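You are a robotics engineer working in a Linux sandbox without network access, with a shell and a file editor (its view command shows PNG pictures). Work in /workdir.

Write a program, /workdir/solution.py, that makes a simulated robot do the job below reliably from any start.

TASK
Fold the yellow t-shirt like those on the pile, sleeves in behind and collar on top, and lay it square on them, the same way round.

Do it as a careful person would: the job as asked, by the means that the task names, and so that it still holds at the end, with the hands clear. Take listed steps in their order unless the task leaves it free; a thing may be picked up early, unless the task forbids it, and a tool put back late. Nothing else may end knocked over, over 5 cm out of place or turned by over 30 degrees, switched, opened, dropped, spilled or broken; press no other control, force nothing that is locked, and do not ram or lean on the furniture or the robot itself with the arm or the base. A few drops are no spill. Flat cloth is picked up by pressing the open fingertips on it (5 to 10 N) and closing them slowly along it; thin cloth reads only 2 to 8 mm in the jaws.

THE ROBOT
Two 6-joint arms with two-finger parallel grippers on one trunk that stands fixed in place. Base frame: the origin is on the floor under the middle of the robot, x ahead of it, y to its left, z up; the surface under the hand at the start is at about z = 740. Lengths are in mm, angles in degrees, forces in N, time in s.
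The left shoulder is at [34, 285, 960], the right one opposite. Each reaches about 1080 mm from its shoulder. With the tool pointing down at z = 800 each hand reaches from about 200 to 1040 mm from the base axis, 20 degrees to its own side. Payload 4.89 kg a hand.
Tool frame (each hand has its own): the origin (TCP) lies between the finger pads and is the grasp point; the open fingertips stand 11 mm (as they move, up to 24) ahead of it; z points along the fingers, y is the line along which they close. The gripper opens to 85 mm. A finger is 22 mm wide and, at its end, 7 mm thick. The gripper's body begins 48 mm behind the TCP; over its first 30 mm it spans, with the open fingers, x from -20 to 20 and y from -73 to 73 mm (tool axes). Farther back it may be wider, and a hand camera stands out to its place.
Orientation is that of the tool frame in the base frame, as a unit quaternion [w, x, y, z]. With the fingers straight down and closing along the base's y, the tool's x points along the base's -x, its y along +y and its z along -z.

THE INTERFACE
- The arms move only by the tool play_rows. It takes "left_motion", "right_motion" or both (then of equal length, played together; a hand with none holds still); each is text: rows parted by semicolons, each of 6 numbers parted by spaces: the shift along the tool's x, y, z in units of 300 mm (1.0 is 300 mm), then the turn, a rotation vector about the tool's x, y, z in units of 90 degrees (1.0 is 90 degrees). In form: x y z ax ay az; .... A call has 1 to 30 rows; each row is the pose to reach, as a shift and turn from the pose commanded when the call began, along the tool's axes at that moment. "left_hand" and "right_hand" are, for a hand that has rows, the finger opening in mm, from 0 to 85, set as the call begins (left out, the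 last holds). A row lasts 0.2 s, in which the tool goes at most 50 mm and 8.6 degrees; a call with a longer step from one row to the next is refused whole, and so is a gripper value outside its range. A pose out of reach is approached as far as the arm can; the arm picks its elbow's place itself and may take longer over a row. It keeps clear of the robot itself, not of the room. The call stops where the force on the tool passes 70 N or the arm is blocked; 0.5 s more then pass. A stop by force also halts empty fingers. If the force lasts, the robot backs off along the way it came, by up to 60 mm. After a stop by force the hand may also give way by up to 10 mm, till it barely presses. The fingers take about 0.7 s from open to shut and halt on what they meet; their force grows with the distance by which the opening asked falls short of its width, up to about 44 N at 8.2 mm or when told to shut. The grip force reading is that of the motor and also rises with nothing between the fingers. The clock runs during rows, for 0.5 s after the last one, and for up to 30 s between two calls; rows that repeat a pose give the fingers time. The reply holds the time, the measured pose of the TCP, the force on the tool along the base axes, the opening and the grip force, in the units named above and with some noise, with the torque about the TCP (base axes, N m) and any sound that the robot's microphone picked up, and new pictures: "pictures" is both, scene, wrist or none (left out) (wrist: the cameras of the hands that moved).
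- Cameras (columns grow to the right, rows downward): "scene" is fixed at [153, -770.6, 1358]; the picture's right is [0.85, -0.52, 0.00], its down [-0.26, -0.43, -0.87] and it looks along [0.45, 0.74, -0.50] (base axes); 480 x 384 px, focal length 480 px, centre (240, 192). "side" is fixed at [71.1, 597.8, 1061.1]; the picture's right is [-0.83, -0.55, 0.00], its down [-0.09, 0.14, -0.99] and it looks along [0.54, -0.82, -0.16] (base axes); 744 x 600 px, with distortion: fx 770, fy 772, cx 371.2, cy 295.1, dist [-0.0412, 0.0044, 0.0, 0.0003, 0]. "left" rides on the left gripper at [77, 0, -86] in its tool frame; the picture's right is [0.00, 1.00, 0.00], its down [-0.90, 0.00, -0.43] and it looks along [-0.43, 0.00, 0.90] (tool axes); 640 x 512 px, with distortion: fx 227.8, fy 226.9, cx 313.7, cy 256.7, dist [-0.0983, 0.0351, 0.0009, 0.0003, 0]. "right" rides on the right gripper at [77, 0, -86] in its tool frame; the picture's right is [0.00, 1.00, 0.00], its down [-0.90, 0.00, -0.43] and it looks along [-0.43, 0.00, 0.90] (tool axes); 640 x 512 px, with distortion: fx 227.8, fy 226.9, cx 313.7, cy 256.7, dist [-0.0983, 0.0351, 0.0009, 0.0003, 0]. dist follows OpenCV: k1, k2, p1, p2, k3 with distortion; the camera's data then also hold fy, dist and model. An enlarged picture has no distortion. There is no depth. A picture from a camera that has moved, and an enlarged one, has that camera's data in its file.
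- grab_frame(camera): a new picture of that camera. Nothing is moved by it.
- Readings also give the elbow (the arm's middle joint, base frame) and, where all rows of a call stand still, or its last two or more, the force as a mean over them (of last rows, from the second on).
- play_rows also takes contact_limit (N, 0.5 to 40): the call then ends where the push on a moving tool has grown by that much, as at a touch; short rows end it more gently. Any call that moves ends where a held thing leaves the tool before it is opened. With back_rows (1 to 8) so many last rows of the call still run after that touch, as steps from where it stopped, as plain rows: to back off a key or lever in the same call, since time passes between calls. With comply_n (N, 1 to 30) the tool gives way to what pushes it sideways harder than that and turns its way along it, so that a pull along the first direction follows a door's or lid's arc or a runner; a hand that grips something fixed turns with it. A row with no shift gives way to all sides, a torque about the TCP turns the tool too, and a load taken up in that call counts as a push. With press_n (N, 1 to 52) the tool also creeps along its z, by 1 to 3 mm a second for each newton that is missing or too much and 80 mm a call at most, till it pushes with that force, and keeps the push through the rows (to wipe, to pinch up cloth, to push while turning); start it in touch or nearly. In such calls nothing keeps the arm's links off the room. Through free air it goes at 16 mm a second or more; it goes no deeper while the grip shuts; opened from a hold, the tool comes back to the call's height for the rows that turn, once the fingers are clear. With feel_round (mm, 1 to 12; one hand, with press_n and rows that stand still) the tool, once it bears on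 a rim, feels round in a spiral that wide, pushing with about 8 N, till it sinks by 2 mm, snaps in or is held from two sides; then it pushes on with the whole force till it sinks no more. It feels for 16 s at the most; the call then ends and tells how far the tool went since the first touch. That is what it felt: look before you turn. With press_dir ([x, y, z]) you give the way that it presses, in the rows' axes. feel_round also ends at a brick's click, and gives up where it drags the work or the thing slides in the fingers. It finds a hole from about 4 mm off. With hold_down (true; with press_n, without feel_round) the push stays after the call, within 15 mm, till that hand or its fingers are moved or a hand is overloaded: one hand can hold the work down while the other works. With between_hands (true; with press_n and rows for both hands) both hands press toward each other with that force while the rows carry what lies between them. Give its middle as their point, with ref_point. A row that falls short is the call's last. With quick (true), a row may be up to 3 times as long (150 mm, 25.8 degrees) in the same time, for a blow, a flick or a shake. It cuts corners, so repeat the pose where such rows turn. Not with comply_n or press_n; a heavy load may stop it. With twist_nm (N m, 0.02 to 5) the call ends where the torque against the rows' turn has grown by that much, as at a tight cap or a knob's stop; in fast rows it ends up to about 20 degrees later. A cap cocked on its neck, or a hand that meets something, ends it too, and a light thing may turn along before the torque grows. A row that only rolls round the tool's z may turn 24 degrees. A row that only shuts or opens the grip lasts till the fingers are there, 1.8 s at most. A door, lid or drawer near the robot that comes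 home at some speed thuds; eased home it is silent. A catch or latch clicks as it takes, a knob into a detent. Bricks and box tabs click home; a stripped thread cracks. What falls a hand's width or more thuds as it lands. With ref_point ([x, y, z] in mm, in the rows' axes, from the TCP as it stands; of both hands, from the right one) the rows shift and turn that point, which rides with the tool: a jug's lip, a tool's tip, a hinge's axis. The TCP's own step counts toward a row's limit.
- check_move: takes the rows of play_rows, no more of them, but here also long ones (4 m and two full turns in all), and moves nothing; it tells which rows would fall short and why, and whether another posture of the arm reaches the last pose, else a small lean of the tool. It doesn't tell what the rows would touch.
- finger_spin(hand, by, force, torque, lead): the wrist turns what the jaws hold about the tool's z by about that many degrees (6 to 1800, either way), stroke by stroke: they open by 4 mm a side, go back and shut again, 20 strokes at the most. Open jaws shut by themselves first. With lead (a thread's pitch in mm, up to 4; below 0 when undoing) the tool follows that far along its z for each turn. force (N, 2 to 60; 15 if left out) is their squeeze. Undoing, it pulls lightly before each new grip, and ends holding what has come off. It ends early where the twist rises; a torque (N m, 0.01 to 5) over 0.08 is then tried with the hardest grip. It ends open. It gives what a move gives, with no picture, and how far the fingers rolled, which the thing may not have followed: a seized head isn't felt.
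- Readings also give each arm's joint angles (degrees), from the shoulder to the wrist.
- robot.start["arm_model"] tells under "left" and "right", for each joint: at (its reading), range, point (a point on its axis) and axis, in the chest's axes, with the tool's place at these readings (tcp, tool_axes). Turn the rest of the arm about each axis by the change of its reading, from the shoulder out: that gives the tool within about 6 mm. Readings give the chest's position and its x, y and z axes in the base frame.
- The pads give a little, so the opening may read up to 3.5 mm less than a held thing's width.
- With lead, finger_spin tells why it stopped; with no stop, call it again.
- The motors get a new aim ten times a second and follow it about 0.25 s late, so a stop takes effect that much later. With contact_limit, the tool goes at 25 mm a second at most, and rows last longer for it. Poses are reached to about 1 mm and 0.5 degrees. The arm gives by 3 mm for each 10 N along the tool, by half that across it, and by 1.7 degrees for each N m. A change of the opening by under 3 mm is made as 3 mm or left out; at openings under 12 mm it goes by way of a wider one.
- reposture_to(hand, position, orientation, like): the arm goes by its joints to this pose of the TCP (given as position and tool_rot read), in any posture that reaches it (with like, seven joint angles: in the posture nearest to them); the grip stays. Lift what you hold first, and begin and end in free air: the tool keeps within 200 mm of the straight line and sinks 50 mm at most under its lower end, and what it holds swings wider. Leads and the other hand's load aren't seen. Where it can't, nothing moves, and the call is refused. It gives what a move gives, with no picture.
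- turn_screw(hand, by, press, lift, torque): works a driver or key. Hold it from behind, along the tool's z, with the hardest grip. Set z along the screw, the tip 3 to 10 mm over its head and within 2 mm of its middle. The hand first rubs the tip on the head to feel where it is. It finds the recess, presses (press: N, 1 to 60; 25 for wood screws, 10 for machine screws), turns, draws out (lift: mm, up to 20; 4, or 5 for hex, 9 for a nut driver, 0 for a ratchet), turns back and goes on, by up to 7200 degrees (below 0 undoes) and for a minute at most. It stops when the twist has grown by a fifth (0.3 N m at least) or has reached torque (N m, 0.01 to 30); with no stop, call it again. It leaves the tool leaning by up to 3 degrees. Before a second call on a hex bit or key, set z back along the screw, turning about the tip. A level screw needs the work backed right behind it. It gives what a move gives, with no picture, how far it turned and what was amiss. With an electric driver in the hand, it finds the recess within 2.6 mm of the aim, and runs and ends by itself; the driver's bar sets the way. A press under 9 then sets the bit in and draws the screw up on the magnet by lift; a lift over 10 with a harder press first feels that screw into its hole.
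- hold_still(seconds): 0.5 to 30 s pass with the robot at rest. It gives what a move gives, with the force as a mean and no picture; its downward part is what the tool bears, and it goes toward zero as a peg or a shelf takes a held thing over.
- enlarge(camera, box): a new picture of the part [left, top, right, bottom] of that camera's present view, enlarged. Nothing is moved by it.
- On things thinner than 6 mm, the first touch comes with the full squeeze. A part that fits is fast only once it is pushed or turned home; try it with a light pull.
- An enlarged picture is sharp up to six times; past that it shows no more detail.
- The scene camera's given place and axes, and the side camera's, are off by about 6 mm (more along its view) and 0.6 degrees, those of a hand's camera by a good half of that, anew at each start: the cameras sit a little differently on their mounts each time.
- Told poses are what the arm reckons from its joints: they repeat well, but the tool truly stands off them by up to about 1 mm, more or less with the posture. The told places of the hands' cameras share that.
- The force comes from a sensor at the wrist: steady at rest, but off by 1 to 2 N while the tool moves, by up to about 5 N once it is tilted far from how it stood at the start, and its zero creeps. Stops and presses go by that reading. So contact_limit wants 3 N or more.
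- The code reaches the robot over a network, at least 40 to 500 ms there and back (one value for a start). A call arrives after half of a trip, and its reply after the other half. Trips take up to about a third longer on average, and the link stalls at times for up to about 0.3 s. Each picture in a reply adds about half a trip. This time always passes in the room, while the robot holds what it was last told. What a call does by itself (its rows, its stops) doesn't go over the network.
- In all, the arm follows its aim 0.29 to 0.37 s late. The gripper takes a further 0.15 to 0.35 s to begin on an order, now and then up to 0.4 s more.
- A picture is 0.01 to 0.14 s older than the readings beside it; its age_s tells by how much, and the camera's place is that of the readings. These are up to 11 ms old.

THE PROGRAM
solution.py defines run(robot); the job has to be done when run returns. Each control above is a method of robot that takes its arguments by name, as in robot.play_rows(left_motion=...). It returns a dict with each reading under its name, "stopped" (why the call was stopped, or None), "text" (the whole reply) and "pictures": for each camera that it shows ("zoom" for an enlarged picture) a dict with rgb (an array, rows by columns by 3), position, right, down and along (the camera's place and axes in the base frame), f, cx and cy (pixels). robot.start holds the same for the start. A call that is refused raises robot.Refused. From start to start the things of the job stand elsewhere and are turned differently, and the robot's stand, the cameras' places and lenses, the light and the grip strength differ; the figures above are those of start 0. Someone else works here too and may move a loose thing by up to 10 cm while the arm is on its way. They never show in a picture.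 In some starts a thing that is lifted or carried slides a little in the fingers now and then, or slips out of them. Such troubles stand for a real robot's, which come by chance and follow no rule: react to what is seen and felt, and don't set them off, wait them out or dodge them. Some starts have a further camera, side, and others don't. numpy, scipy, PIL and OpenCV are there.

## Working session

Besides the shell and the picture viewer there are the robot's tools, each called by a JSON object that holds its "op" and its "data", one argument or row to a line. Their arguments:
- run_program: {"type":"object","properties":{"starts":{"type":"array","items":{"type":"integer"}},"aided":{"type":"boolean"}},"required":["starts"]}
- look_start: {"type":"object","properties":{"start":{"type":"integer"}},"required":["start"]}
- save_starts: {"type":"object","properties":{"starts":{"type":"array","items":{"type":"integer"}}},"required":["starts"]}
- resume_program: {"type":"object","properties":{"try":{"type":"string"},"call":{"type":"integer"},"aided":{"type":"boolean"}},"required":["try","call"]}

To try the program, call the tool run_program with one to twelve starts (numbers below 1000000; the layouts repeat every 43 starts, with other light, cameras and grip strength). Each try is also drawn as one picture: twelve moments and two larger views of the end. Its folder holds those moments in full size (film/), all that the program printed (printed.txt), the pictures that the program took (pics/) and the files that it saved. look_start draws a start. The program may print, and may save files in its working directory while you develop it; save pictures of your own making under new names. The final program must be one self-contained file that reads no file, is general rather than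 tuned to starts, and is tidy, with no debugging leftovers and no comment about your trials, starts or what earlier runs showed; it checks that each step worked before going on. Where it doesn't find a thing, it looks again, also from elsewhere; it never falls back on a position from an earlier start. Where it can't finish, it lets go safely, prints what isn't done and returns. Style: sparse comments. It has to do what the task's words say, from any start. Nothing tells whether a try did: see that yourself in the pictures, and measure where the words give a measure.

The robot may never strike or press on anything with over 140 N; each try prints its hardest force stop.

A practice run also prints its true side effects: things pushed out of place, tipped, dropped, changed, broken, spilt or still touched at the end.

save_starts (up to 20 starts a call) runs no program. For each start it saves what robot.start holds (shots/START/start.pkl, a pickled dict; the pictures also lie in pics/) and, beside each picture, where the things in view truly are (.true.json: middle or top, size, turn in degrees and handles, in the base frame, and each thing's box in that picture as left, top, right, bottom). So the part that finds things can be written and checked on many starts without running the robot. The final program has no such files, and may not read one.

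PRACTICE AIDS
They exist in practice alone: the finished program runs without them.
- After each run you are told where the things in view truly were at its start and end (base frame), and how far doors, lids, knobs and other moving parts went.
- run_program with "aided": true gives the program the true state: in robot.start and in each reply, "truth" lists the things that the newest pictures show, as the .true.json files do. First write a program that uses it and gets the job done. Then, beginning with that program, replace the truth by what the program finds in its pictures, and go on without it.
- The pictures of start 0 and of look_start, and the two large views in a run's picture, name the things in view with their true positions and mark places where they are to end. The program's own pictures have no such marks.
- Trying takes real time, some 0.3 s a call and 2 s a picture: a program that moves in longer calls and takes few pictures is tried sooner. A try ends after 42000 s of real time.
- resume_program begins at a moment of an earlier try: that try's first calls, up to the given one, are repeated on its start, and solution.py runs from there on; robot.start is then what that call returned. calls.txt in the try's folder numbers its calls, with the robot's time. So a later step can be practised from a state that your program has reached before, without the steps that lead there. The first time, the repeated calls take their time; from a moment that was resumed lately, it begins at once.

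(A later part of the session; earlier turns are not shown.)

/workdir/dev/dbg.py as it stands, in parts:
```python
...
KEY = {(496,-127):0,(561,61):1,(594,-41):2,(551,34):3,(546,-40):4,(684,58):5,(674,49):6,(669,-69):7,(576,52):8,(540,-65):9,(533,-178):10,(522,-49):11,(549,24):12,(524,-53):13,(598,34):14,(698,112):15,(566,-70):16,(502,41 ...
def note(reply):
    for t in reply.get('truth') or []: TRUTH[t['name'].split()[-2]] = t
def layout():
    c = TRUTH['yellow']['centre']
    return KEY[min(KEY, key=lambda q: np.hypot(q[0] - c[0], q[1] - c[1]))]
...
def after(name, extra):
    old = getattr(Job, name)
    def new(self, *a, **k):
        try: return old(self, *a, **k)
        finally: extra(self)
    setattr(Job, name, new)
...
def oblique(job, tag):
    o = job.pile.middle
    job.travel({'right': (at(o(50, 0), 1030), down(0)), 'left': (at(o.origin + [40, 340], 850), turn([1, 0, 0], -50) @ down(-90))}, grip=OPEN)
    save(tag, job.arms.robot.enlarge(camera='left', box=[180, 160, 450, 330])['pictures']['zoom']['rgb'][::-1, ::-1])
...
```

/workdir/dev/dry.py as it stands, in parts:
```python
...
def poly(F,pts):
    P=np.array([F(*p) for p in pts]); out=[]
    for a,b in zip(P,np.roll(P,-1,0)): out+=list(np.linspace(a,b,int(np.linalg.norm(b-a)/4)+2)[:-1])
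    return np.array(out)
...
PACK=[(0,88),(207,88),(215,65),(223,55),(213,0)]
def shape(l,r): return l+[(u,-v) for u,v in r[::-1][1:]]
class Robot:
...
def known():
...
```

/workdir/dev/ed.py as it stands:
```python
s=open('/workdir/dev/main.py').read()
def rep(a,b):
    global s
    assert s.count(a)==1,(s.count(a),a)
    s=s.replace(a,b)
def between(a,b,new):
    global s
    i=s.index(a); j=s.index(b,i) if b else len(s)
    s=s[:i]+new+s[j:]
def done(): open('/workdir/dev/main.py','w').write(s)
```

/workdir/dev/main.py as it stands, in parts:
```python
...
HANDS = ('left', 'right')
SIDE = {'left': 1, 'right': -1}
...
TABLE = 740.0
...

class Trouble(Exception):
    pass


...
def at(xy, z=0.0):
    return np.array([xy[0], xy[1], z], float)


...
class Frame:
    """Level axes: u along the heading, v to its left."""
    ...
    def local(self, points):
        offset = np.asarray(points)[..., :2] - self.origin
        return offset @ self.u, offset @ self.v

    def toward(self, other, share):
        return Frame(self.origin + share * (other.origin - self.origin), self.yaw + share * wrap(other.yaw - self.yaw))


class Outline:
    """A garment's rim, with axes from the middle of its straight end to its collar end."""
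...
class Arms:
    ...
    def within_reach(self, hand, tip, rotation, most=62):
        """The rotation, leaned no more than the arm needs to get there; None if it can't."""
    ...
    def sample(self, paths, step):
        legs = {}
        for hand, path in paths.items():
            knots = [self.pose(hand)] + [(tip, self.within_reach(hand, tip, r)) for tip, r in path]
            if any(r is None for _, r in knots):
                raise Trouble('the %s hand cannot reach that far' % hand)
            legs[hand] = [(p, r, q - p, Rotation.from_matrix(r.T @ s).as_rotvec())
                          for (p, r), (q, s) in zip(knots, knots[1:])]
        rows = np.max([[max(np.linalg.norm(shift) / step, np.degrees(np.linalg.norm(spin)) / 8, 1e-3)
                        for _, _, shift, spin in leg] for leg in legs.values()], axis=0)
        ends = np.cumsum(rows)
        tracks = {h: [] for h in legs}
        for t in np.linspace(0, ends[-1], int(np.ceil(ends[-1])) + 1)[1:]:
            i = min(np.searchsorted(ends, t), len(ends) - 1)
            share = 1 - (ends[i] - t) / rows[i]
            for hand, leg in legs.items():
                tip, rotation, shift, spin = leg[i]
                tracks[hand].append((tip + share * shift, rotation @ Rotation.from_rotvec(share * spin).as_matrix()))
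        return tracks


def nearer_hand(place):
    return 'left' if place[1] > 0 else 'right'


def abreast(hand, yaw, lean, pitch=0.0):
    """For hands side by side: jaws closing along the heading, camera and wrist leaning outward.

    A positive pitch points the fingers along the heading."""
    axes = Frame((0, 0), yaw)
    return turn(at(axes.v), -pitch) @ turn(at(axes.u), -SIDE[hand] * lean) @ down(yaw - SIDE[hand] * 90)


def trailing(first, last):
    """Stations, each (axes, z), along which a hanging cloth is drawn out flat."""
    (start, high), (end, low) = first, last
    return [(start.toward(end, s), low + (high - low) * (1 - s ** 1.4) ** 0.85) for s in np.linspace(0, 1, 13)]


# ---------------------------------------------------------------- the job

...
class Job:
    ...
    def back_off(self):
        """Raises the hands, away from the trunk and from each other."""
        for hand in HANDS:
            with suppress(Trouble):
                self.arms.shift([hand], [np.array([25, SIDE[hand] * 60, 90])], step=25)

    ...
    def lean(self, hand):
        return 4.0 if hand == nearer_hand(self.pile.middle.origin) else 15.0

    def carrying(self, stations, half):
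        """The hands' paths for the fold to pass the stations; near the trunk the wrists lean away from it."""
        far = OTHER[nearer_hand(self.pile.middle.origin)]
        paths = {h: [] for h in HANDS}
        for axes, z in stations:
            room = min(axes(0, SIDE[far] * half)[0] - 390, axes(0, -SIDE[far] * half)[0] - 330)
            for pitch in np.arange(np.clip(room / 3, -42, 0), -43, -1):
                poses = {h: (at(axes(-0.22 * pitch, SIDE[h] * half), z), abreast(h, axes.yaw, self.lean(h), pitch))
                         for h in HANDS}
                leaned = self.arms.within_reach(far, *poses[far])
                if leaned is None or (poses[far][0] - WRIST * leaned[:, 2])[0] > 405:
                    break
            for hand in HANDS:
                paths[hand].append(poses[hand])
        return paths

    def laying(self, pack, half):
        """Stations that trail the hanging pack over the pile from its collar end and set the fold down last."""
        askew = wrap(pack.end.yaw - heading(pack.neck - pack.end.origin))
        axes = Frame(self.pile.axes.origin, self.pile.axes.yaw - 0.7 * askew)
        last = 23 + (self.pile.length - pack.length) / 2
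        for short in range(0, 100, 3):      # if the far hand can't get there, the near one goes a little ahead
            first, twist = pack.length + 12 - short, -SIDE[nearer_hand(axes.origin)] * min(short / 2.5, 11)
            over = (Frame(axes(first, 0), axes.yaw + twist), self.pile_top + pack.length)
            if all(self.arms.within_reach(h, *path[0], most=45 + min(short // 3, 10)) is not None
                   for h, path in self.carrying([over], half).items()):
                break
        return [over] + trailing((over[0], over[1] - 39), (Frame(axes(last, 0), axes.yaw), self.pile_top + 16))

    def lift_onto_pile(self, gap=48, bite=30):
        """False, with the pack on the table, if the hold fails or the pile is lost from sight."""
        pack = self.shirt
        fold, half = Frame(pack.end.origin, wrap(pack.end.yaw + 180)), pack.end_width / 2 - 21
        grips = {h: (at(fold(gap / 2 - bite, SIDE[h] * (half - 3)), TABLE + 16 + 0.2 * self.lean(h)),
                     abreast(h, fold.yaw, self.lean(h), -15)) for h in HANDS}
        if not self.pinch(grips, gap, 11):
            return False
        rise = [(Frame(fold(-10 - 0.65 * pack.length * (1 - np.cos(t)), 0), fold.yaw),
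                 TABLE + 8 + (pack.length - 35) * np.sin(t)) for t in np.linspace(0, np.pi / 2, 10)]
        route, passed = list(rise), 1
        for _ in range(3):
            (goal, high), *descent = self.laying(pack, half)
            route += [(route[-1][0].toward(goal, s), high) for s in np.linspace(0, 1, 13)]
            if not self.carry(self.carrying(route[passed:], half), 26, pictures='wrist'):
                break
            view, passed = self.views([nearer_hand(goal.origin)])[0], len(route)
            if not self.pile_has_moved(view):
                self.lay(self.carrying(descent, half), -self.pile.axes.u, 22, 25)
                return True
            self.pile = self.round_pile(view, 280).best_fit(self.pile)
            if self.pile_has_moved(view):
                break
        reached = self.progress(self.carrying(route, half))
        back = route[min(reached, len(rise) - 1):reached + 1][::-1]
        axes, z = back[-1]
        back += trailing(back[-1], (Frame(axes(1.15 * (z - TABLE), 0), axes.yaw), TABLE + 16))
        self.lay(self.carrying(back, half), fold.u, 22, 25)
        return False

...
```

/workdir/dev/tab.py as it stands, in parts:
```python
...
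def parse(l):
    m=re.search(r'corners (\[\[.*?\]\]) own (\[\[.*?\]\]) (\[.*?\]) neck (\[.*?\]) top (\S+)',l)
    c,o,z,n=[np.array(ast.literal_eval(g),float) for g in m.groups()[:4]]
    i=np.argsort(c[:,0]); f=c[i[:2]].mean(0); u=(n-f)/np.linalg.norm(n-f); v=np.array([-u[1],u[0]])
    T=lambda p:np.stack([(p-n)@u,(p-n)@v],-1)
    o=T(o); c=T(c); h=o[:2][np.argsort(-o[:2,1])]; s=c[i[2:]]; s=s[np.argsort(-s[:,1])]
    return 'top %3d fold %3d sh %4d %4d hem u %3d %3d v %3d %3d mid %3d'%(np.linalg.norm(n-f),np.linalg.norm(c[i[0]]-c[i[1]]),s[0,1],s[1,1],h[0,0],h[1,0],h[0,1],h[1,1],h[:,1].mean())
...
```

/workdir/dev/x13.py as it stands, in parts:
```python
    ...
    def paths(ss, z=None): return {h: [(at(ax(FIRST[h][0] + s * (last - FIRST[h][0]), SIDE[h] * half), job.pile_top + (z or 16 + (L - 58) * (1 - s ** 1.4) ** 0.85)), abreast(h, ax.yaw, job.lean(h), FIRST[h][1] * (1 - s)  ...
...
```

```bash
cd /workdir/dev && cat kin.py; cat > far.py <<'E'
from dry import *
def plan(pc,pyaw,L=225):
    job=Job(Robot()); job.pile=Outline(poly(Frame(Frame(pc,pyaw)(-108,0),pyaw),[(u*216/223,v) for u,v in shape(PACK,PACK)]),pyaw); job.pile_top=782
    pack=Outline(poly(Frame((700,0),pyaw+180),[(u*L/223,v) for u,v in shape(PACK,PACK)]),pyaw+180)
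    st=job.laying(pack,70); P=job.carrying(st,70)
    tilt=[round(np.degrees(np.arccos(-job.arms.within_reach('left',*p)[2,2]))) for p in P['left']]
    return round(L+12-job.pile.axes.local(st[0][0].origin)[0]),round(st[0][0].yaw-pyaw),tilt[0],tilt[1],tilt[-1]
if __name__=='__main__':
    K=[(i,k[2],k[3]) for i,k in enumerate(known())]+[(38,(635,-582),18),(42,(550,-468),-20)]
    for i,pc,py in K: print(i,np.round(pc),round(py),plan(pc,py))
E
python far.py
python - <<'E'
import cv2,glob,numpy as np
rows=[]
for r in ['019_start38','020_start81','020_start124','020_start6402']:
    ns=sorted(glob.glob(f'/workdir/runs/{r}/pics/*_right.png'))
    rows.append(np.hstack([cv2.imread(ns[-4]),cv2.imread(ns[-2]),cv2.imread(ns[-2].replace('right','left'))])[:400])
cv2.imwrite('/tmp/s.png',np.vstack(rows))
E
```

```text
import numpy as np
from e6full import unit, turn, at, UP, SIDE, pointing_down, DOWN, Frame, heading, leaned
def chain(hand, tip, R):
    s=SIDE[hand]; S=np.array([60,420*s,960.])
    W3=tip-266*R[:,2]; W=W3-S
    d=max(np.hypot(*W[:2]),135)
    az=np.arctan2(W[1],W[0])+s*np.arcsin(134/d)
    out=np.array([np.cos(az),np.sin(az),0]); a=np.cross(UP,out); n=-s*a
    e=unit(np.cross(R[:,2],a))
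    W2=W3-100*e; W1=W2-127*n
    x,z=(W1-S)@out,(W1-S)[2]; D=min(np.hypot(x,z),816.9)
    th=np.arctan2(z,x)+np.arccos((425**2+D*D-392**2)/(2*425*D))
    E=S+425*(np.cos(th)*out+np.sin(th)*UP)
    caps={'base':(S-[0,0,160],S+[0,0,10],65),'sh':(S,S+145*n,62),'upper':(S+138*n,E+138*n,52),'elbow':(E+145*n,E+20*n,60),'fore':(E+7*n,W1,42),'w1':(W1-10*n,W2,42),'w2':(W2-10*e,W3,42),'w3':(W3-10*R[:,2],tip-110*R[:,2],42),
      'fing':(tip-80*R[:,2]+35*R[:,1],tip-80*R[:,2]-35*R[:,1],22),'cam':(tip-120*R[:,2],tip-120*R[:,2]+80*R[:,0],22)}
    return caps
def segd(a,b,c,d):
    t=np.linspace(0,1,25)[:,None]
    P=a+t*(b-a); u=d-c
    k=np.clip((P-c)@u/(u@u),0,1)[:,None]
    return np.linalg.norm(P-c-k*u,axis=1).min()
def gap(L,R):
    A,B=chain('left',*L),chain('right',*R)
    return min((round(segd(*A[i][:2],*B[j][:2])-A[i][2]-B[j][2]),i,j) for i in A for j in B)
def pair(c,yaw,z,bl=0,br=0,al=15,ar=4,half=70):
    Q=Frame(c,yaw); o=[]
    for h,b,a in (('left',bl,al),('right',br,ar)):
        R=turn(at(Q.v,0),-b)@turn(at(Q.u,0),-SIDE[h]*a)@pointing_down(yaw-SIDE[h]*90)
        tip=at(Q(0,SIDE[h]*half),z)
        o.append((tip,leaned(h,tip,R)))
    return o
if __name__=='__main__':
    print('blocked',gap(*pair((262,-418),0,1007,half=79)))
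    print('100 apart',gap(*pair((600,0),0,800,al=0,ar=0,half=50)))
    for k,c,y in ((12,(436,-453),-20),(13,(455,-407),15),(2,(437,-464),5),(16,(365,-429),1),(0,(363,-546),-32),(4,(404,-566),-7),(23,(456,-339),23),(28,(411,-460),-1),(21,(402,-502),-11),('x',(350,-450),30),('y',(350,-400),-30),('z',(350,-520),15)):
        P=Frame(c,y)
        print(k,*[(b,gap(*pair(P(-117,0),y,810,b,b))) for b in (20,0,-15,-30)], 'right leans left', gap(*pair(P(-117,0),y,810,0,0,30,-15)))
0 [ 363. -546.] -32 (0, 0, 53, 51, 29)
1 [ 548. -412.] -15 (0, 0, 38, 36, 15)
2 [ 437. -464.] 5 (0, 0, 22, 20, 22)
3 [ 597. -353.] -28 (0, 0, 41, 40, 15)
4 [ 404. -566.] -7 (0, 0, 44, 42, 29)
5 [ 559. -441.] 17 (0, 0, 26, 24, 15)
6 [ 557. -422.] -17 (0, 0, 42, 39, 15)
7 [ 680. -445.] 23 (0, 0, 40, 38, 19)
8 [ 493. -484.] 15 (0, 0, 26, 24, 17)
9 [ 473. -469.] -27 (0, 0, 45, 43, 15)
10 [ 516. -609.] 19 (0, 0, 53, 50, 41)
11 [ 524. -505.] -18 (3, 1, 56, 54, 15)
12 [ 436. -453.] -20 (0, 0, 33, 32, 16)
13 [ 455. -407.] 15 (0, 0, 15, 15, 22)
14 [ 604. -394.] -2 (0, 0, 35, 33, 15)
15 [ 541. -356.] -13 (0, 0, 28, 25, 15)
16 [ 365. -429.] 1 (0, 0, 15, 15, 41)
17 [ 435. -502.] -23 (0, 0, 44, 43, 15)
18 [ 568. -432.] 26 (0, 0, 21, 18, 15)
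19 [ 462. -532.] -9 (0, 0, 45, 43, 15)
20 [ 509. -400.] 1 (0, 0, 23, 20, 15)
21 [ 402. -502.] -11 (0, 0, 34, 31, 25)
22 [ 616. -327.] -3 (0, 0, 28, 26, 15)
23 [ 456. -339.] 23 (0, 0, 15, 15, 25)
24 [ 579. -401.] -1 (0, 0, 32, 30, 15)
25 [ 584. -426.] -9 (0, 0, 42, 39, 15)
26 [ 648. -449.] -26 (30, 11, 63, 61, 17)
27 [ 622. -362.] 14 (0, 0, 24, 22, 15)
28 [ 411. -460.] -1 (0, 0, 22, 20, 27)
29 [ 565. -503.] 29 (0, 0, 30, 28, 21)
38 [ 635 -582] 18 (45, 11, 70, 68, 46)
42 [ 550 -468] -20 (0, 0, 53, 52, 15)
```

View /tmp/s.png

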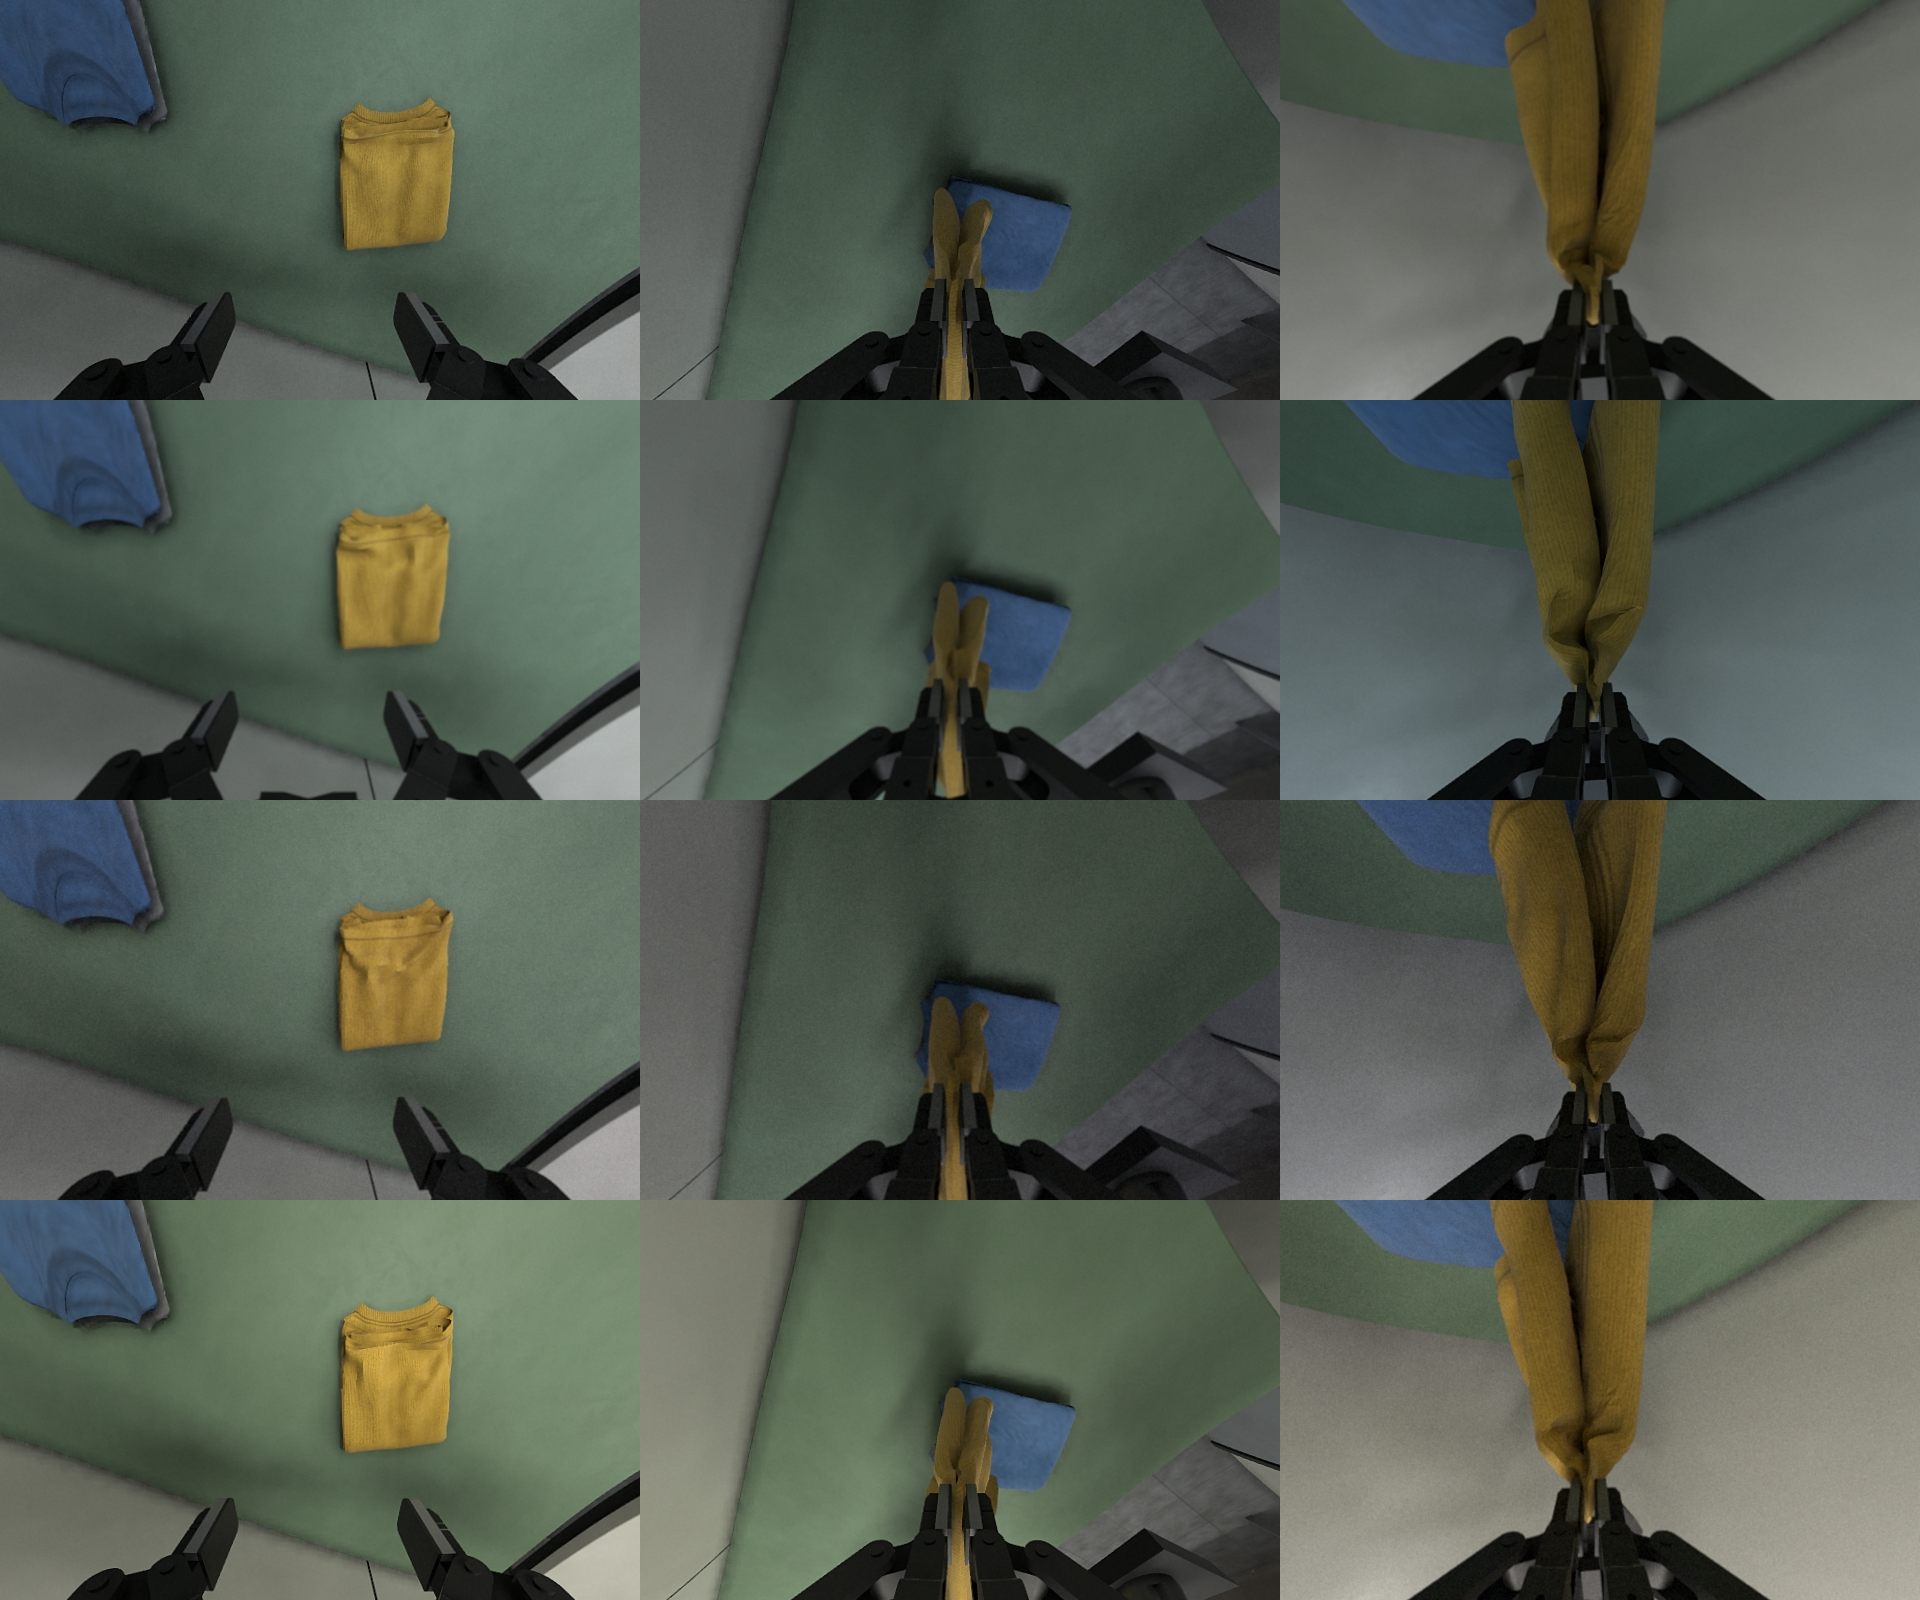

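```bash
cd /workdir/dev && cp main.py main_v19.py && cat > /tmp/e.py <<'E'
from ed import *
between('def trailing(first, last):','# ---------------------------------------------------------------- the job','''# Where the middle of an edge held by both hands is; a positive roll raises its right end.
Station = namedtuple('Station', 'axes z roll', defaults=(0,))


def trailing(first, last):
    """Stations along which a hanging cloth is drawn out flat."""
    shares = np.linspace(0, 1, 13)
    return [Station(first.axes.toward(last.axes, s), last.z + up * (first.z - last.z), up * first.roll)
            for s, up in zip(shares, (1 - shares ** 1.4) ** 0.85)]


''')
rep('''        for axes, z in stations:
            room = min(axes(0, SIDE[far] * half)[0] - 390, axes(0, -SIDE[far] * half)[0] - 330)
''','''        for axes, z, roll in stations:
            across, dip = half * np.cos(np.radians(roll)), half * np.sin(np.radians(roll))
            room = min(axes(0, SIDE[far] * half)[0] - 390, axes(0, -SIDE[far] * half)[0] - 330)
''')
rep('''                poses = {h: (at(axes(-0.22 * pitch, SIDE[h] * half), z), abreast(h, axes.yaw, self.lean(h), pitch))
                         for h in HANDS}
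''','''                poses = {h: (at(axes(-0.22 * pitch, SIDE[h] * across), z - SIDE[h] * dip),
                             abreast(h, axes.yaw, self.lean(h), pitch)) for h in HANDS}
''')
between('        last = 23 + (self.pile.length','    def lift_onto_pile','''        last = Station(Frame(axes(23 + (self.pile.length - pack.length) / 2, 0), axes.yaw), self.pile_top + 16)
        for slant in range(SLANT0[0], 31):     # hung aslant, its lower end gets farther across than the far hand can
            roll = -SIDE[nearer_hand(axes.origin)] * slant
            foot = Frame(axes(pack.length + 12 - min(slant, 10), 0), axes.yaw + roll)
            over = Station(Frame(foot(0, (pack.length - 25) * np.sin(np.radians(roll))), foot.yaw),
                           self.pile_top + pack.length, roll)
            if all(self.arms.within_reach(h, *path[0], most=45 + min(slant, 10)) is not None
                   for h, path in self.carrying([over], half).items()):
                break
        return [over] + trailing(over._replace(z=over.z - 39), last)

''')
rep('''        rise = [(Frame(fold(-10 - 0.65 * pack.length * (1 - np.cos(t)), 0), fold.yaw),
                 TABLE + 8''','''        rise = [Station(Frame(fold(-10 - 0.65 * pack.length * (1 - np.cos(t)), 0), fold.yaw),
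                        TABLE + 8''')
rep('''            (goal, high), *descent = self.laying(pack, half)
            route += [(route[-1][0].toward(goal, s), high) for s in np.linspace(0, 1, 13)]
''','''            here, (over, *descent) = route[-1], self.laying(pack, half)
            route += [Station(here.axes.toward(over.axes, s), over.z, here.roll + s * (over.roll - here.roll))
                      for s in np.linspace(0, 1, 13)]
''')
rep('nearer_hand(goal.origin)','nearer_hand(self.pile.middle.origin)')
rep('''        axes, z = back[-1]
        back += trailing(back[-1], (Frame(''','''        axes, z, _ = back[-1]
        back += trailing(back[-1], Station(Frame(''')
rep("class Trouble(Exception):","SLANT0 = [0]\n\n\nclass Trouble(Exception):")
done()
E
python /tmp/e.py 2>&1 || PYTHONPATH=. python /tmp/e.py
sed -i 's/(42,(550,-468),-20)\]/(42,(550,-468),-20),("a",(650,-620),18),("b",(680,-620),0),("c",(600,-650),-10),("d",(690,-520),-25),("e",(635,-680),18)]/; s/tilt=\[round.*/tilt=[None if job.arms.within_reach("left",*p) is None else round(np.degrees(np.arccos(-job.arms.within_reach("left",*p)[2,2]))) for p in P["left"]]/; s/tilt\[0\],tilt\[1\],tilt\[-1\]/tilt/' far.py; python far.py | awk '!/\(0, 0,/'
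```

```text
Traceback (most recent call last):
  File "/tmp/e.py", line 1, in <module>
    from ed import *
ModuleNotFoundError: No module named 'ed'
11 [ 524. -505.] -18 (1, 1, [55, 53, 49, 44, 39, 36, 32, 29, 26, 22, 20, 17, 15, 15])
26 [ 648. -449.] -26 (16, 10, [62, 60, 53, 48, 44, 40, 36, 32, 29, 26, 23, 21, 19, 17])
38 [ 635 -582] 18 (8, 6, [63, 61, 59, 56, 54, 53, 51, 50, 49, 48, 47, 46, 46, 46])
a [ 650 -620] 18 (23, 15, [69, 68, 67, 66, 65, 65, 66, 68, None, None, None, None, None, None])
b [ 680 -620] 0 (60, 30, [None, None, None, None, None, None, None, None, None, None, None, None, None, None])
c [ 600 -650] -10 (60, 30, [None, None, None, None, None, 65, 62, 60, 58, 57, 56, 56, 57, 60])
d [ 690 -520] -25 (60, 30, [66, 65, 58, 54, 50, 47, 45, 42, 40, 38, 36, 35, 32, 31])
e [ 635 -680] 18 (60, 30, [None, None, None, None, None, None, None, None, None, None, None, None, None, None])
```

```bash
cd /workdir/dev && cat > /tmp/e.py <<'E'
from ed import *
rep('''    def carrying(self, stations, half):''','''    def carriers(self, half):
        return HANDS if half else [nearer_hand(self.pile.middle.origin)]

    def reaches(self, stations, half, lean):
        return all(self.arms.within_reach(hand, *pose, most=lean) is not None
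                   for hand, path in self.carrying(stations, half).items() for pose in path)

    def carrying(self, stations, half):''')
rep("        paths = {h: [] for h in HANDS}\n        for axes, z, roll","        paths = {h: [] for h in self.carriers(half)}\n        for axes, z, roll")
rep('''            for hand in HANDS:
                paths[hand].append(poses[hand])''','''            for hand, path in paths.items():
                path.append(poses[hand])''')
rep('''            if all(self.arms.within_reach(h, *path[0], most=45 + min(slant, 10)) is not None
                   for h, path in self.carrying([over], half).items()):
''','''            if self.reaches([over], half, 45 + min(slant, 10)):
''')
rep('''        grips = {h: (at(fold(gap / 2 - bite, SIDE[h] * (half - 3)), TABLE + 16 + 0.2 * self.lean(h)),
                     abreast(h, fold.yaw, self.lean(h), -15)) for h in HANDS}
''','''        if ONE[0] or not self.reaches(self.laying(pack, half), half, 55):
            half = 0    # the near hand alone takes the middle of the fold
        grips = {h: (at(fold(gap / 2 - bite, SIDE[h] * 0.96 * half), TABLE + 16 + 0.2 * self.lean(h)),
                     abreast(h, fold.yaw, self.lean(h), -15)) for h in self.carriers(half)}
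''')
rep("SLANT0 = [0]\n","SLANT0 = [0]\nONE = [0]\n")
done()
E
PYTHONPATH=. python /tmp/e.py
cat > x21.py <<'E'
KEY.update({(686,-101):38,(618,33):42})
_laying = Job.laying
def laying(self, pack, half):
    r = _laying(self, pack, half); print('SLANT', r[0].roll, 'half', half); return r
Job.laying = laying
after('check_stack', lambda j: oblique(j, 'obl') if j.pile.middle.origin[1] > -700 else None)
_run = run
def run(robot):
    note(robot.start); k = layout()
    SLANT0[0] = {1: 12, 6: 12, 9: 20, 14: 20}.get(k, 0); ONE[0] = k in (10, 5, 7, 29)
    print('VARIANT', k, SLANT0, ONE)
    try: _run(robot)
    except Exception: print('FAILED', traceback.format_exc()[-900:])
    print(' ' * 3000)
E
cat main.py dbg.py x21.py > ../solution.py; python -c "import ast;ast.parse(open('../solution.py').read())"; timeout 500 python dry.py 0 | cut -c1-200 | grep -v '^   '; cat ../rep.sh ../sheet.py 2>/dev/null || cat rep.sh sheet.py
```

```text
look_down n<20: 0 n<35: 0 known [(0, (36, 'fing', 'sh')), (16, (46, 'fing', 'sh')), (4, (46, 'fing', 'sh'))]
fold_sides/f/fold_side/pinch-1 n<20: 0 n<35: 0 known [(0, (42, 'cam', 'sh')), (10, (45, 'cam', 'upper')), (5, (48, 'w3', 'fore'))]
fold_sides/f/fold_side/pinch/press-1 n<20: 0 n<35: 0 known [(5, (51, 'w3', 'fore')), (10, (62, 'w2', 'upper')), (0, (68, 'w2', 'upper'))]
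fold_sides/f/fold_side/fold_over/lay-1 n<20: 0 n<35: 0 known [(22, (53, 'w3', 'w2')), (24, (76, 'w3', 'w2')), (7, (77, 'w3', 'fore'))]
fold_sides/see_shirt/yellow_rim/look_from-1 n<20: 0 n<35: 0 known [(22, (48, 'w3', 'w2')), (24, (59, 'w3', 'w2')), (5, (64, 'w3', 'w2'))]
stack/lift_onto_pile/lay n<20: 0 n<35: 0 known [(0, (50, 'fing', 'sh')), (18, (52, 'w3', 'w2')), (16, (55, 'fing', 'sh'))]
#!/bin/bash
# rep.sh RUN starts...
R=$1; shift; F=""
for k in "$@"; do P=runs/${R}_start$k/printed.txt; echo "== $k $(grep VARIANT $P) pinches $(grep -c 'DIFF <genexpr>' $P) diffs $(grep DIFF $P | awk '{printf "%s/%s ", $3, $5}')"
grep -E "Not done|FAILED|stopped|Error" $P | cut -c1-250
grep -E "^SEEN" $P | tail -3 | sed -E 's/origin \[[^]]*\]//; s/real.*//' ; grep -E "^END|TRUE END|OFFSET" $P | sed -E 's/origin \[[^]]*\]//; s/real.*//' | cut -c1-200
F="$F $(ls runs/${R}_start$k/d*_{seen,end}.jpg 2>/dev/null | sort | tail -1)"; done
python3 sheet.py 4 480 $F
import sys,cv2,numpy as np,glob
def sheet(files,out,cols=3,w=640):
    ims=[]
    h=int(w*0.8)
    for f in files:
        im=cv2.imread(f); s=min(w/im.shape[1],h/im.shape[0])
        im=cv2.resize(im,None,fx=s,fy=s,interpolation=cv2.INTER_AREA if s<1 else cv2.INTER_CUBIC)
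        b=np.zeros((h,w,3),np.uint8); b[:im.shape[0],:im.shape[1]]=im[:h,:w]
        cv2.putText(b,f.split('/')[-1][:-4],(5,18),0,0.55,(255,255,255),1); ims.append(b)
    while len(ims)%cols: ims.append(np.zeros_like(ims[0]))
    cv2.imwrite(out,np.vstack([np.hstack(ims[k:k+cols]) for k in range(0,len(ims),cols)]))
if __name__=='__main__':
    sheet(sys.argv[3:],'/tmp/s.png',int(sys.argv[1]),int(sys.argv[2]))
```

{"op": "run_program", "data": {
  "starts": [124,81,38,26,1,6,9,14,10,5,7,29],
  "aided": true
}}

```text
start 124: the program ran to its end; ended at 144 s after 51 calls; force stops 0; side effects: none; picture: runs/021_start124/film.png
truly, at the start (base frame, mm): yellow t-shirt middle [686.0, -101.0, 742.0], its own corners (two of the hem, then the upper outer ends) [[505.0, -321.0, 742.0], [419.0, 0.0, 742.0], [731.0, 173.0, 743.0], [862.0, -315.0, 743.0]], the middle of its top edge [882.0, -48.0, 742.0], 100% lying open; folded blue t-shirt middle [635.0, -581.0, 771.0], turned -72.0 degrees; folded grey t-shirt middle [643.0, -575.0, 750.0], turned -74.0 degrees
truly, at the end (base frame, mm): yellow t-shirt middle [620.0, -583.0, 795.0], its own corners (two of the hem, then the upper outer ends) [[683.0, -505.0, 786.0], [719.0, -585.0, 787.0], [635.0, -524.0, 800.0], [673.0, -604.0, 803.0]], the middle of its top edge [734.0, -552.0, 783.0], 29% lying open; folded blue t-shirt middle [635.0, -581.0, 771.0], turned -72.0 degrees; folded grey t-shirt middle [643.0, -575.0, 750.0], turned -74.0 degrees

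start 81: the program ran to its end; ended at 144 s after 50 calls; force stops 0; side effects: none; picture: runs/021_start81/film.png
truly, at the start (base frame, mm): yellow t-shirt middle [686.0, -101.0, 742.0], its own corners (two of the hem, then the upper outer ends) [[505.0, -322.0, 742.0], [419.0, 0.0, 742.0], [732.0, 173.0, 743.0], [862.0, -315.0, 743.0]], the middle of its top edge [882.0, -48.0, 742.0], 100% lying open; folded blue t-shirt middle [635.0, -582.0, 771.0], turned -72.0 degrees; folded grey t-shirt middle [643.0, -576.0, 750.0], turned -74.0 degrees
truly, at the end (base frame, mm): yellow t-shirt middle [624.0, -585.0, 794.0], its own corners (two of the hem, then the upper outer ends) [[694.0, -511.0, 787.0], [724.0, -585.0, 790.0], [636.0, -521.0, 791.0], [686.0, -608.0, 797.0]], the middle of its top edge [739.0, -556.0, 783.0], 28% lying open; folded blue t-shirt middle [634.0, -582.0, 771.0], turned -72.0 degrees; folded grey t-shirt middle [643.0, -576.0, 750.0], turned -74.0 degrees

start 38: the program ran to its end; ended at 144 s after 52 calls; force stops 0; side effects: none; picture: runs/021_start38/film.png
truly, at the start (base frame, mm): yellow t-shirt middle [686.0, -101.0, 742.0], its own corners (two of the hem, then the upper outer ends) [[505.0, -322.0, 742.0], [419.0, 0.0, 742.0], [732.0, 173.0, 743.0], [862.0, -315.0, 743.0]], the middle of its top edge [882.0, -48.0, 742.0], 100% lying open; folded blue t-shirt middle [635.0, -582.0, 771.0], turned -72.0 degrees; folded grey t-shirt middle [643.0, -576.0, 750.0], turned -74.0 degrees
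truly, at the end (base frame, mm): yellow t-shirt middle [617.0, -585.0, 796.0], its own corners (two of the hem, then the upper outer ends) [[679.0, -509.0, 788.0], [708.0, -612.0, 789.0], [628.0, -528.0, 795.0], [680.0, -590.0, 802.0]], the middle of its top edge [738.0, -553.0, 783.0], 29% lying open; folded blue t-shirt middle [632.0, -583.0, 771.0], turned -71.0 degrees; folded grey t-shirt middle [640.0, -577.0, 750.0], turned -74.0 degrees

start 26: the program ran to its end; ended at 140 s after 52 calls; force stops 0; side effects: none; picture: runs/021_start26/film.png
truly, at the start (base frame, mm): yellow t-shirt middle [588.0, -32.0, 742.0], its own corners (two of the hem, then the upper outer ends) [[364.0, -209.0, 742.0], [348.0, 124.0, 742.0], [690.0, 226.0, 743.0], [714.0, -278.0, 743.0]], the middle of its top edge [790.0, -22.0, 742.0], 100% lying open; folded blue t-shirt middle [648.0, -449.0, 771.0], turned -116.0 degrees; folded grey t-shirt middle [657.0, -445.0, 750.0], turned -119.0 degrees
truly, at the end (base frame, mm): yellow t-shirt middle [638.0, -441.0, 794.0], its own corners (two of the hem, then the upper outer ends) [[741.0, -446.0, 787.0], [708.0, -506.0, 789.0], [687.0, -411.0, 791.0], [645.0, -498.0, 798.0]], the middle of its top edge [742.0, -494.0, 783.0], 29% lying open; folded blue t-shirt middle [648.0, -449.0, 771.0], turned -116.0 degrees; folded grey t-shirt middle [657.0, -445.0, 750.0], turned -119.0 degrees

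start 1: the program ran to its end; ended at 140 s after 53 calls; force stops 0; side effects: none; picture: runs/021_start1/film.png
truly, at the start (base frame, mm): yellow t-shirt middle [561.0, 61.0, 742.0], its own corners (two of the hem, then the upper outer ends) [[353.0, -134.0, 742.0], [309.0, 196.0, 742.0], [642.0, 326.0, 743.0], [707.0, -174.0, 743.0]], the middle of its top edge [762.0, 88.0, 742.0], 100% lying open; folded blue t-shirt middle [548.0, -412.0, 771.0], turned -105.0 degrees; folded grey t-shirt middle [557.0, -413.0, 750.0], turned -108.0 degrees
truly, at the end (base frame, mm): yellow t-shirt middle [534.0, -399.0, 792.0], its own corners (two of the hem, then the upper outer ends) [[623.0, -289.0, 746.0], [589.0, -453.0, 786.0], [579.0, -370.0, 790.0], [601.0, -427.0, 797.0]], the middle of its top edge [658.0, -433.0, 783.0], 32% lying open; folded blue t-shirt middle [548.0, -412.0, 771.0], turned -105.0 degrees; folded grey t-shirt middle [557.0, -413.0, 750.0], turned -108.0 degrees

start 6: the program ran to its end; ended at 168 s after 51 calls; force stops 0; side effects: none; picture: runs/021_start6/film.png
truly, at the start (base frame, mm): yellow t-shirt middle [674.0, 49.0, 742.0], its own corners (two of the hem, then the upper outer ends) [[462.0, -142.0, 742.0], [425.0, 189.0, 742.0], [760.0, 312.0, 743.0], [815.0, -189.0, 743.0]], the middle of its top edge [875.0, 71.0, 742.0], 100% lying open; folded blue t-shirt middle [557.0, -422.0, 771.0], turned -107.0 degrees; folded grey t-shirt middle [566.0, -420.0, 750.0], turned -110.0 degrees
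truly, at the end (base frame, mm): yellow t-shirt middle [545.0, -416.0, 795.0], its own corners (two of the hem, then the upper outer ends) [[636.0, -402.0, 789.0], [629.0, -465.0, 796.0], [581.0, -367.0, 791.0], [571.0, -466.0, 798.0]], the middle of its top edge [654.0, -455.0, 783.0], 28% lying open; folded blue t-shirt middle [557.0, -422.0, 771.0], turned -107.0 degrees; folded grey t-shirt middle [566.0, -420.0, 750.0], turned -110.0 degrees

start 9: the program ran to its end; ended at 140 s after 53 calls; force stops 0; side effects: none; picture: runs/021_start9/film.png
truly, at the start (base frame, mm): yellow t-shirt middle [540.0, -65.0, 742.0], its own corners (two of the hem, then the upper outer ends) [[284.0, -193.0, 742.0], [337.0, 136.0, 742.0], [693.0, 166.0, 743.0], [615.0, -330.0, 741.0]], the middle of its top edge [739.0, -98.0, 742.0], 100% lying open; folded blue t-shirt middle [473.0, -469.0, 771.0], turned -117.0 degrees; folded grey t-shirt middle [481.0, -465.0, 750.0], turned -120.0 degrees
truly, at the end (base frame, mm): yellow t-shirt middle [465.0, -450.0, 798.0], its own corners (two of the hem, then the upper outer ends) [[562.0, -435.0, 783.0], [510.0, -519.0, 789.0], [501.0, -409.0, 794.0], [536.0, -484.0, 791.0]], the middle of its top edge [562.0, -513.0, 783.0], 29% lying open; folded blue t-shirt middle [473.0, -469.0, 771.0], turned -117.0 degrees; folded grey t-shirt middle [481.0, -465.0, 750.0], turned -120.0 degrees

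start 14: the program ran to its end; ended at 155 s after 52 calls; force stops 0; side effects: none; picture: runs/021_start14/film.png
truly, at the start (base frame, mm): yellow t-shirt middle [598.0, 34.0, 742.0], its own corners (two of the hem, then the upper outer ends) [[352.0, -111.0, 742.0], [383.0, 221.0, 742.0], [727.0, 274.0, 741.0], [690.0, -226.0, 743.0]], the middle of its top edge [799.0, 17.0, 742.0], 100% lying open; folded blue t-shirt middle [604.0, -394.0, 771.0], turned -92.0 degrees; folded grey t-shirt middle [614.0, -391.0, 750.0], turned -94.0 degrees
truly, at the end (base frame, mm): yellow t-shirt middle [593.0, -382.0, 796.0], its own corners (two of the hem, then the upper outer ends) [[659.0, -307.0, 797.0], [664.0, -425.0, 783.0], [616.0, -328.0, 799.0], [666.0, -376.0, 790.0]], the middle of its top edge [714.0, -395.0, 783.0], 30% lying open; folded blue t-shirt middle [604.0, -394.0, 771.0], turned -92.0 degrees; folded grey t-shirt middle [614.0, -391.0, 750.0], turned -94.0 degrees

start 10: the program ran to its end; ended at 142 s after 52 calls; force stops 0; side effects: none; picture: runs/021_start10/film.png
truly, at the start (base frame, mm): yellow t-shirt middle [533.0, -178.0, 742.0], its own corners (two of the hem, then the upper outer ends) [[281.0, -311.0, 742.0], [326.0, 19.0, 742.0], [681.0, 57.0, 743.0], [613.0, -443.0, 743.0]], the middle of its top edge [734.0, -205.0, 742.0], 100% lying open; folded blue t-shirt middle [516.0, -609.0, 771.0], turned -71.0 degrees; folded grey t-shirt middle [524.0, -604.0, 750.0], turned -73.0 degrees
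truly, at the end (base frame, mm): yellow t-shirt middle [530.0, -604.0, 804.0], its own corners (two of the hem, then the upper outer ends) [[571.0, -549.0, 791.0], [608.0, -646.0, 801.0], [578.0, -539.0, 796.0], [605.0, -628.0, 798.0]], the middle of its top edge [610.0, -563.0, 786.0], 22% lying open; folded blue t-shirt middle [516.0, -609.0, 771.0], turned -71.0 degrees; folded grey t-shirt middle [524.0, -604.0, 750.0], turned -73.0 degrees

start 5: the program ran to its end; ended at 143 s after 53 calls; force stops 0; side effects: none; picture: runs/021_start5/film.png
truly, at the start (base frame, mm): yellow t-shirt middle [684.0, 58.0, 742.0], its own corners (two of the hem, then the upper outer ends) [[553.0, -195.0, 742.0], [402.0, 101.0, 742.0], [672.0, 335.0, 743.0], [901.0, -115.0, 743.0]], the middle of its top edge [865.0, 150.0, 742.0], 100% lying open; folded blue t-shirt middle [559.0, -441.0, 771.0], turned -73.0 degrees; folded grey t-shirt middle [568.0, -428.0, 750.0], turned -75.0 degrees
truly, at the end (base frame, mm): yellow t-shirt middle [557.0, -441.0, 797.0], its own corners (two of the hem, then the upper outer ends) [[634.0, -336.0, 776.0], [637.0, -435.0, 788.0], [580.0, -387.0, 805.0], [612.0, -469.0, 797.0]], the middle of its top edge [656.0, -419.0, 783.0], 26% lying open; folded blue t-shirt middle [559.0, -441.0, 771.0], turned -73.0 degrees; folded grey t-shirt middle [568.0, -428.0, 750.0], turned -75.0 degrees

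start 7: the program ran to its end; ended at 145 s after 53 calls; force stops 0; side effects: none; picture: runs/021_start7/film.png
truly, at the start (base frame, mm): yellow t-shirt middle [669.0, -69.0, 742.0], its own corners (two of the hem, then the upper outer ends) [[454.0, -256.0, 742.0], [423.0, 76.0, 742.0], [760.0, 193.0, 743.0], [807.0, -309.0, 743.0]], the middle of its top edge [871.0, -50.0, 742.0], 100% lying open; folded blue t-shirt middle [680.0, -445.0, 771.0], turned -67.0 degrees; folded grey t-shirt middle [688.0, -435.0, 750.0], turned -70.0 degrees
truly, at the end (base frame, mm): yellow t-shirt middle [697.0, -445.0, 802.0], its own corners (two of the hem, then the upper outer ends) [[750.0, -375.0, 783.0], [776.0, -482.0, 795.0], [728.0, -383.0, 804.0], [767.0, -453.0, 790.0]], the middle of its top edge [772.0, -388.0, 791.0], 23% lying open; folded blue t-shirt middle [680.0, -445.0, 771.0], turned -67.0 degrees; folded grey t-shirt middle [688.0, -435.0, 750.0], turned -70.0 degrees

start 29: the program ran to its end; ended at 143 s after 50 calls; force stops 0; side effects: none; picture: runs/021_start29/film.png
truly, at the start (base frame, mm): yellow t-shirt middle [603.0, -46.0, 742.0], its own corners (two of the hem, then the upper outer ends) [[444.0, -284.0, 742.0], [327.0, 28.0, 742.0], [621.0, 230.0, 743.0], [799.0, -242.0, 743.0]], the middle of its top edge [792.0, 25.0, 742.0], 100% lying open; folded blue t-shirt middle [565.0, -503.0, 771.0], turned -61.0 degrees; folded grey t-shirt middle [571.0, -498.0, 750.0], turned -63.0 degrees
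truly, at the end (base frame, mm): yellow t-shirt middle [579.0, -499.0, 801.0], its own corners (two of the hem, then the upper outer ends) [[580.0, -401.0, 792.0], [643.0, -525.0, 783.0], [614.0, -428.0, 783.0], [657.0, -498.0, 786.0]], the middle of its top edge [658.0, -443.0, 784.0], 23% lying open; folded blue t-shirt middle [565.0, -503.0, 771.0], turned -61.0 degrees; folded grey t-shirt middle [571.0, -498.0, 750.0], turned -63.0 degrees
```

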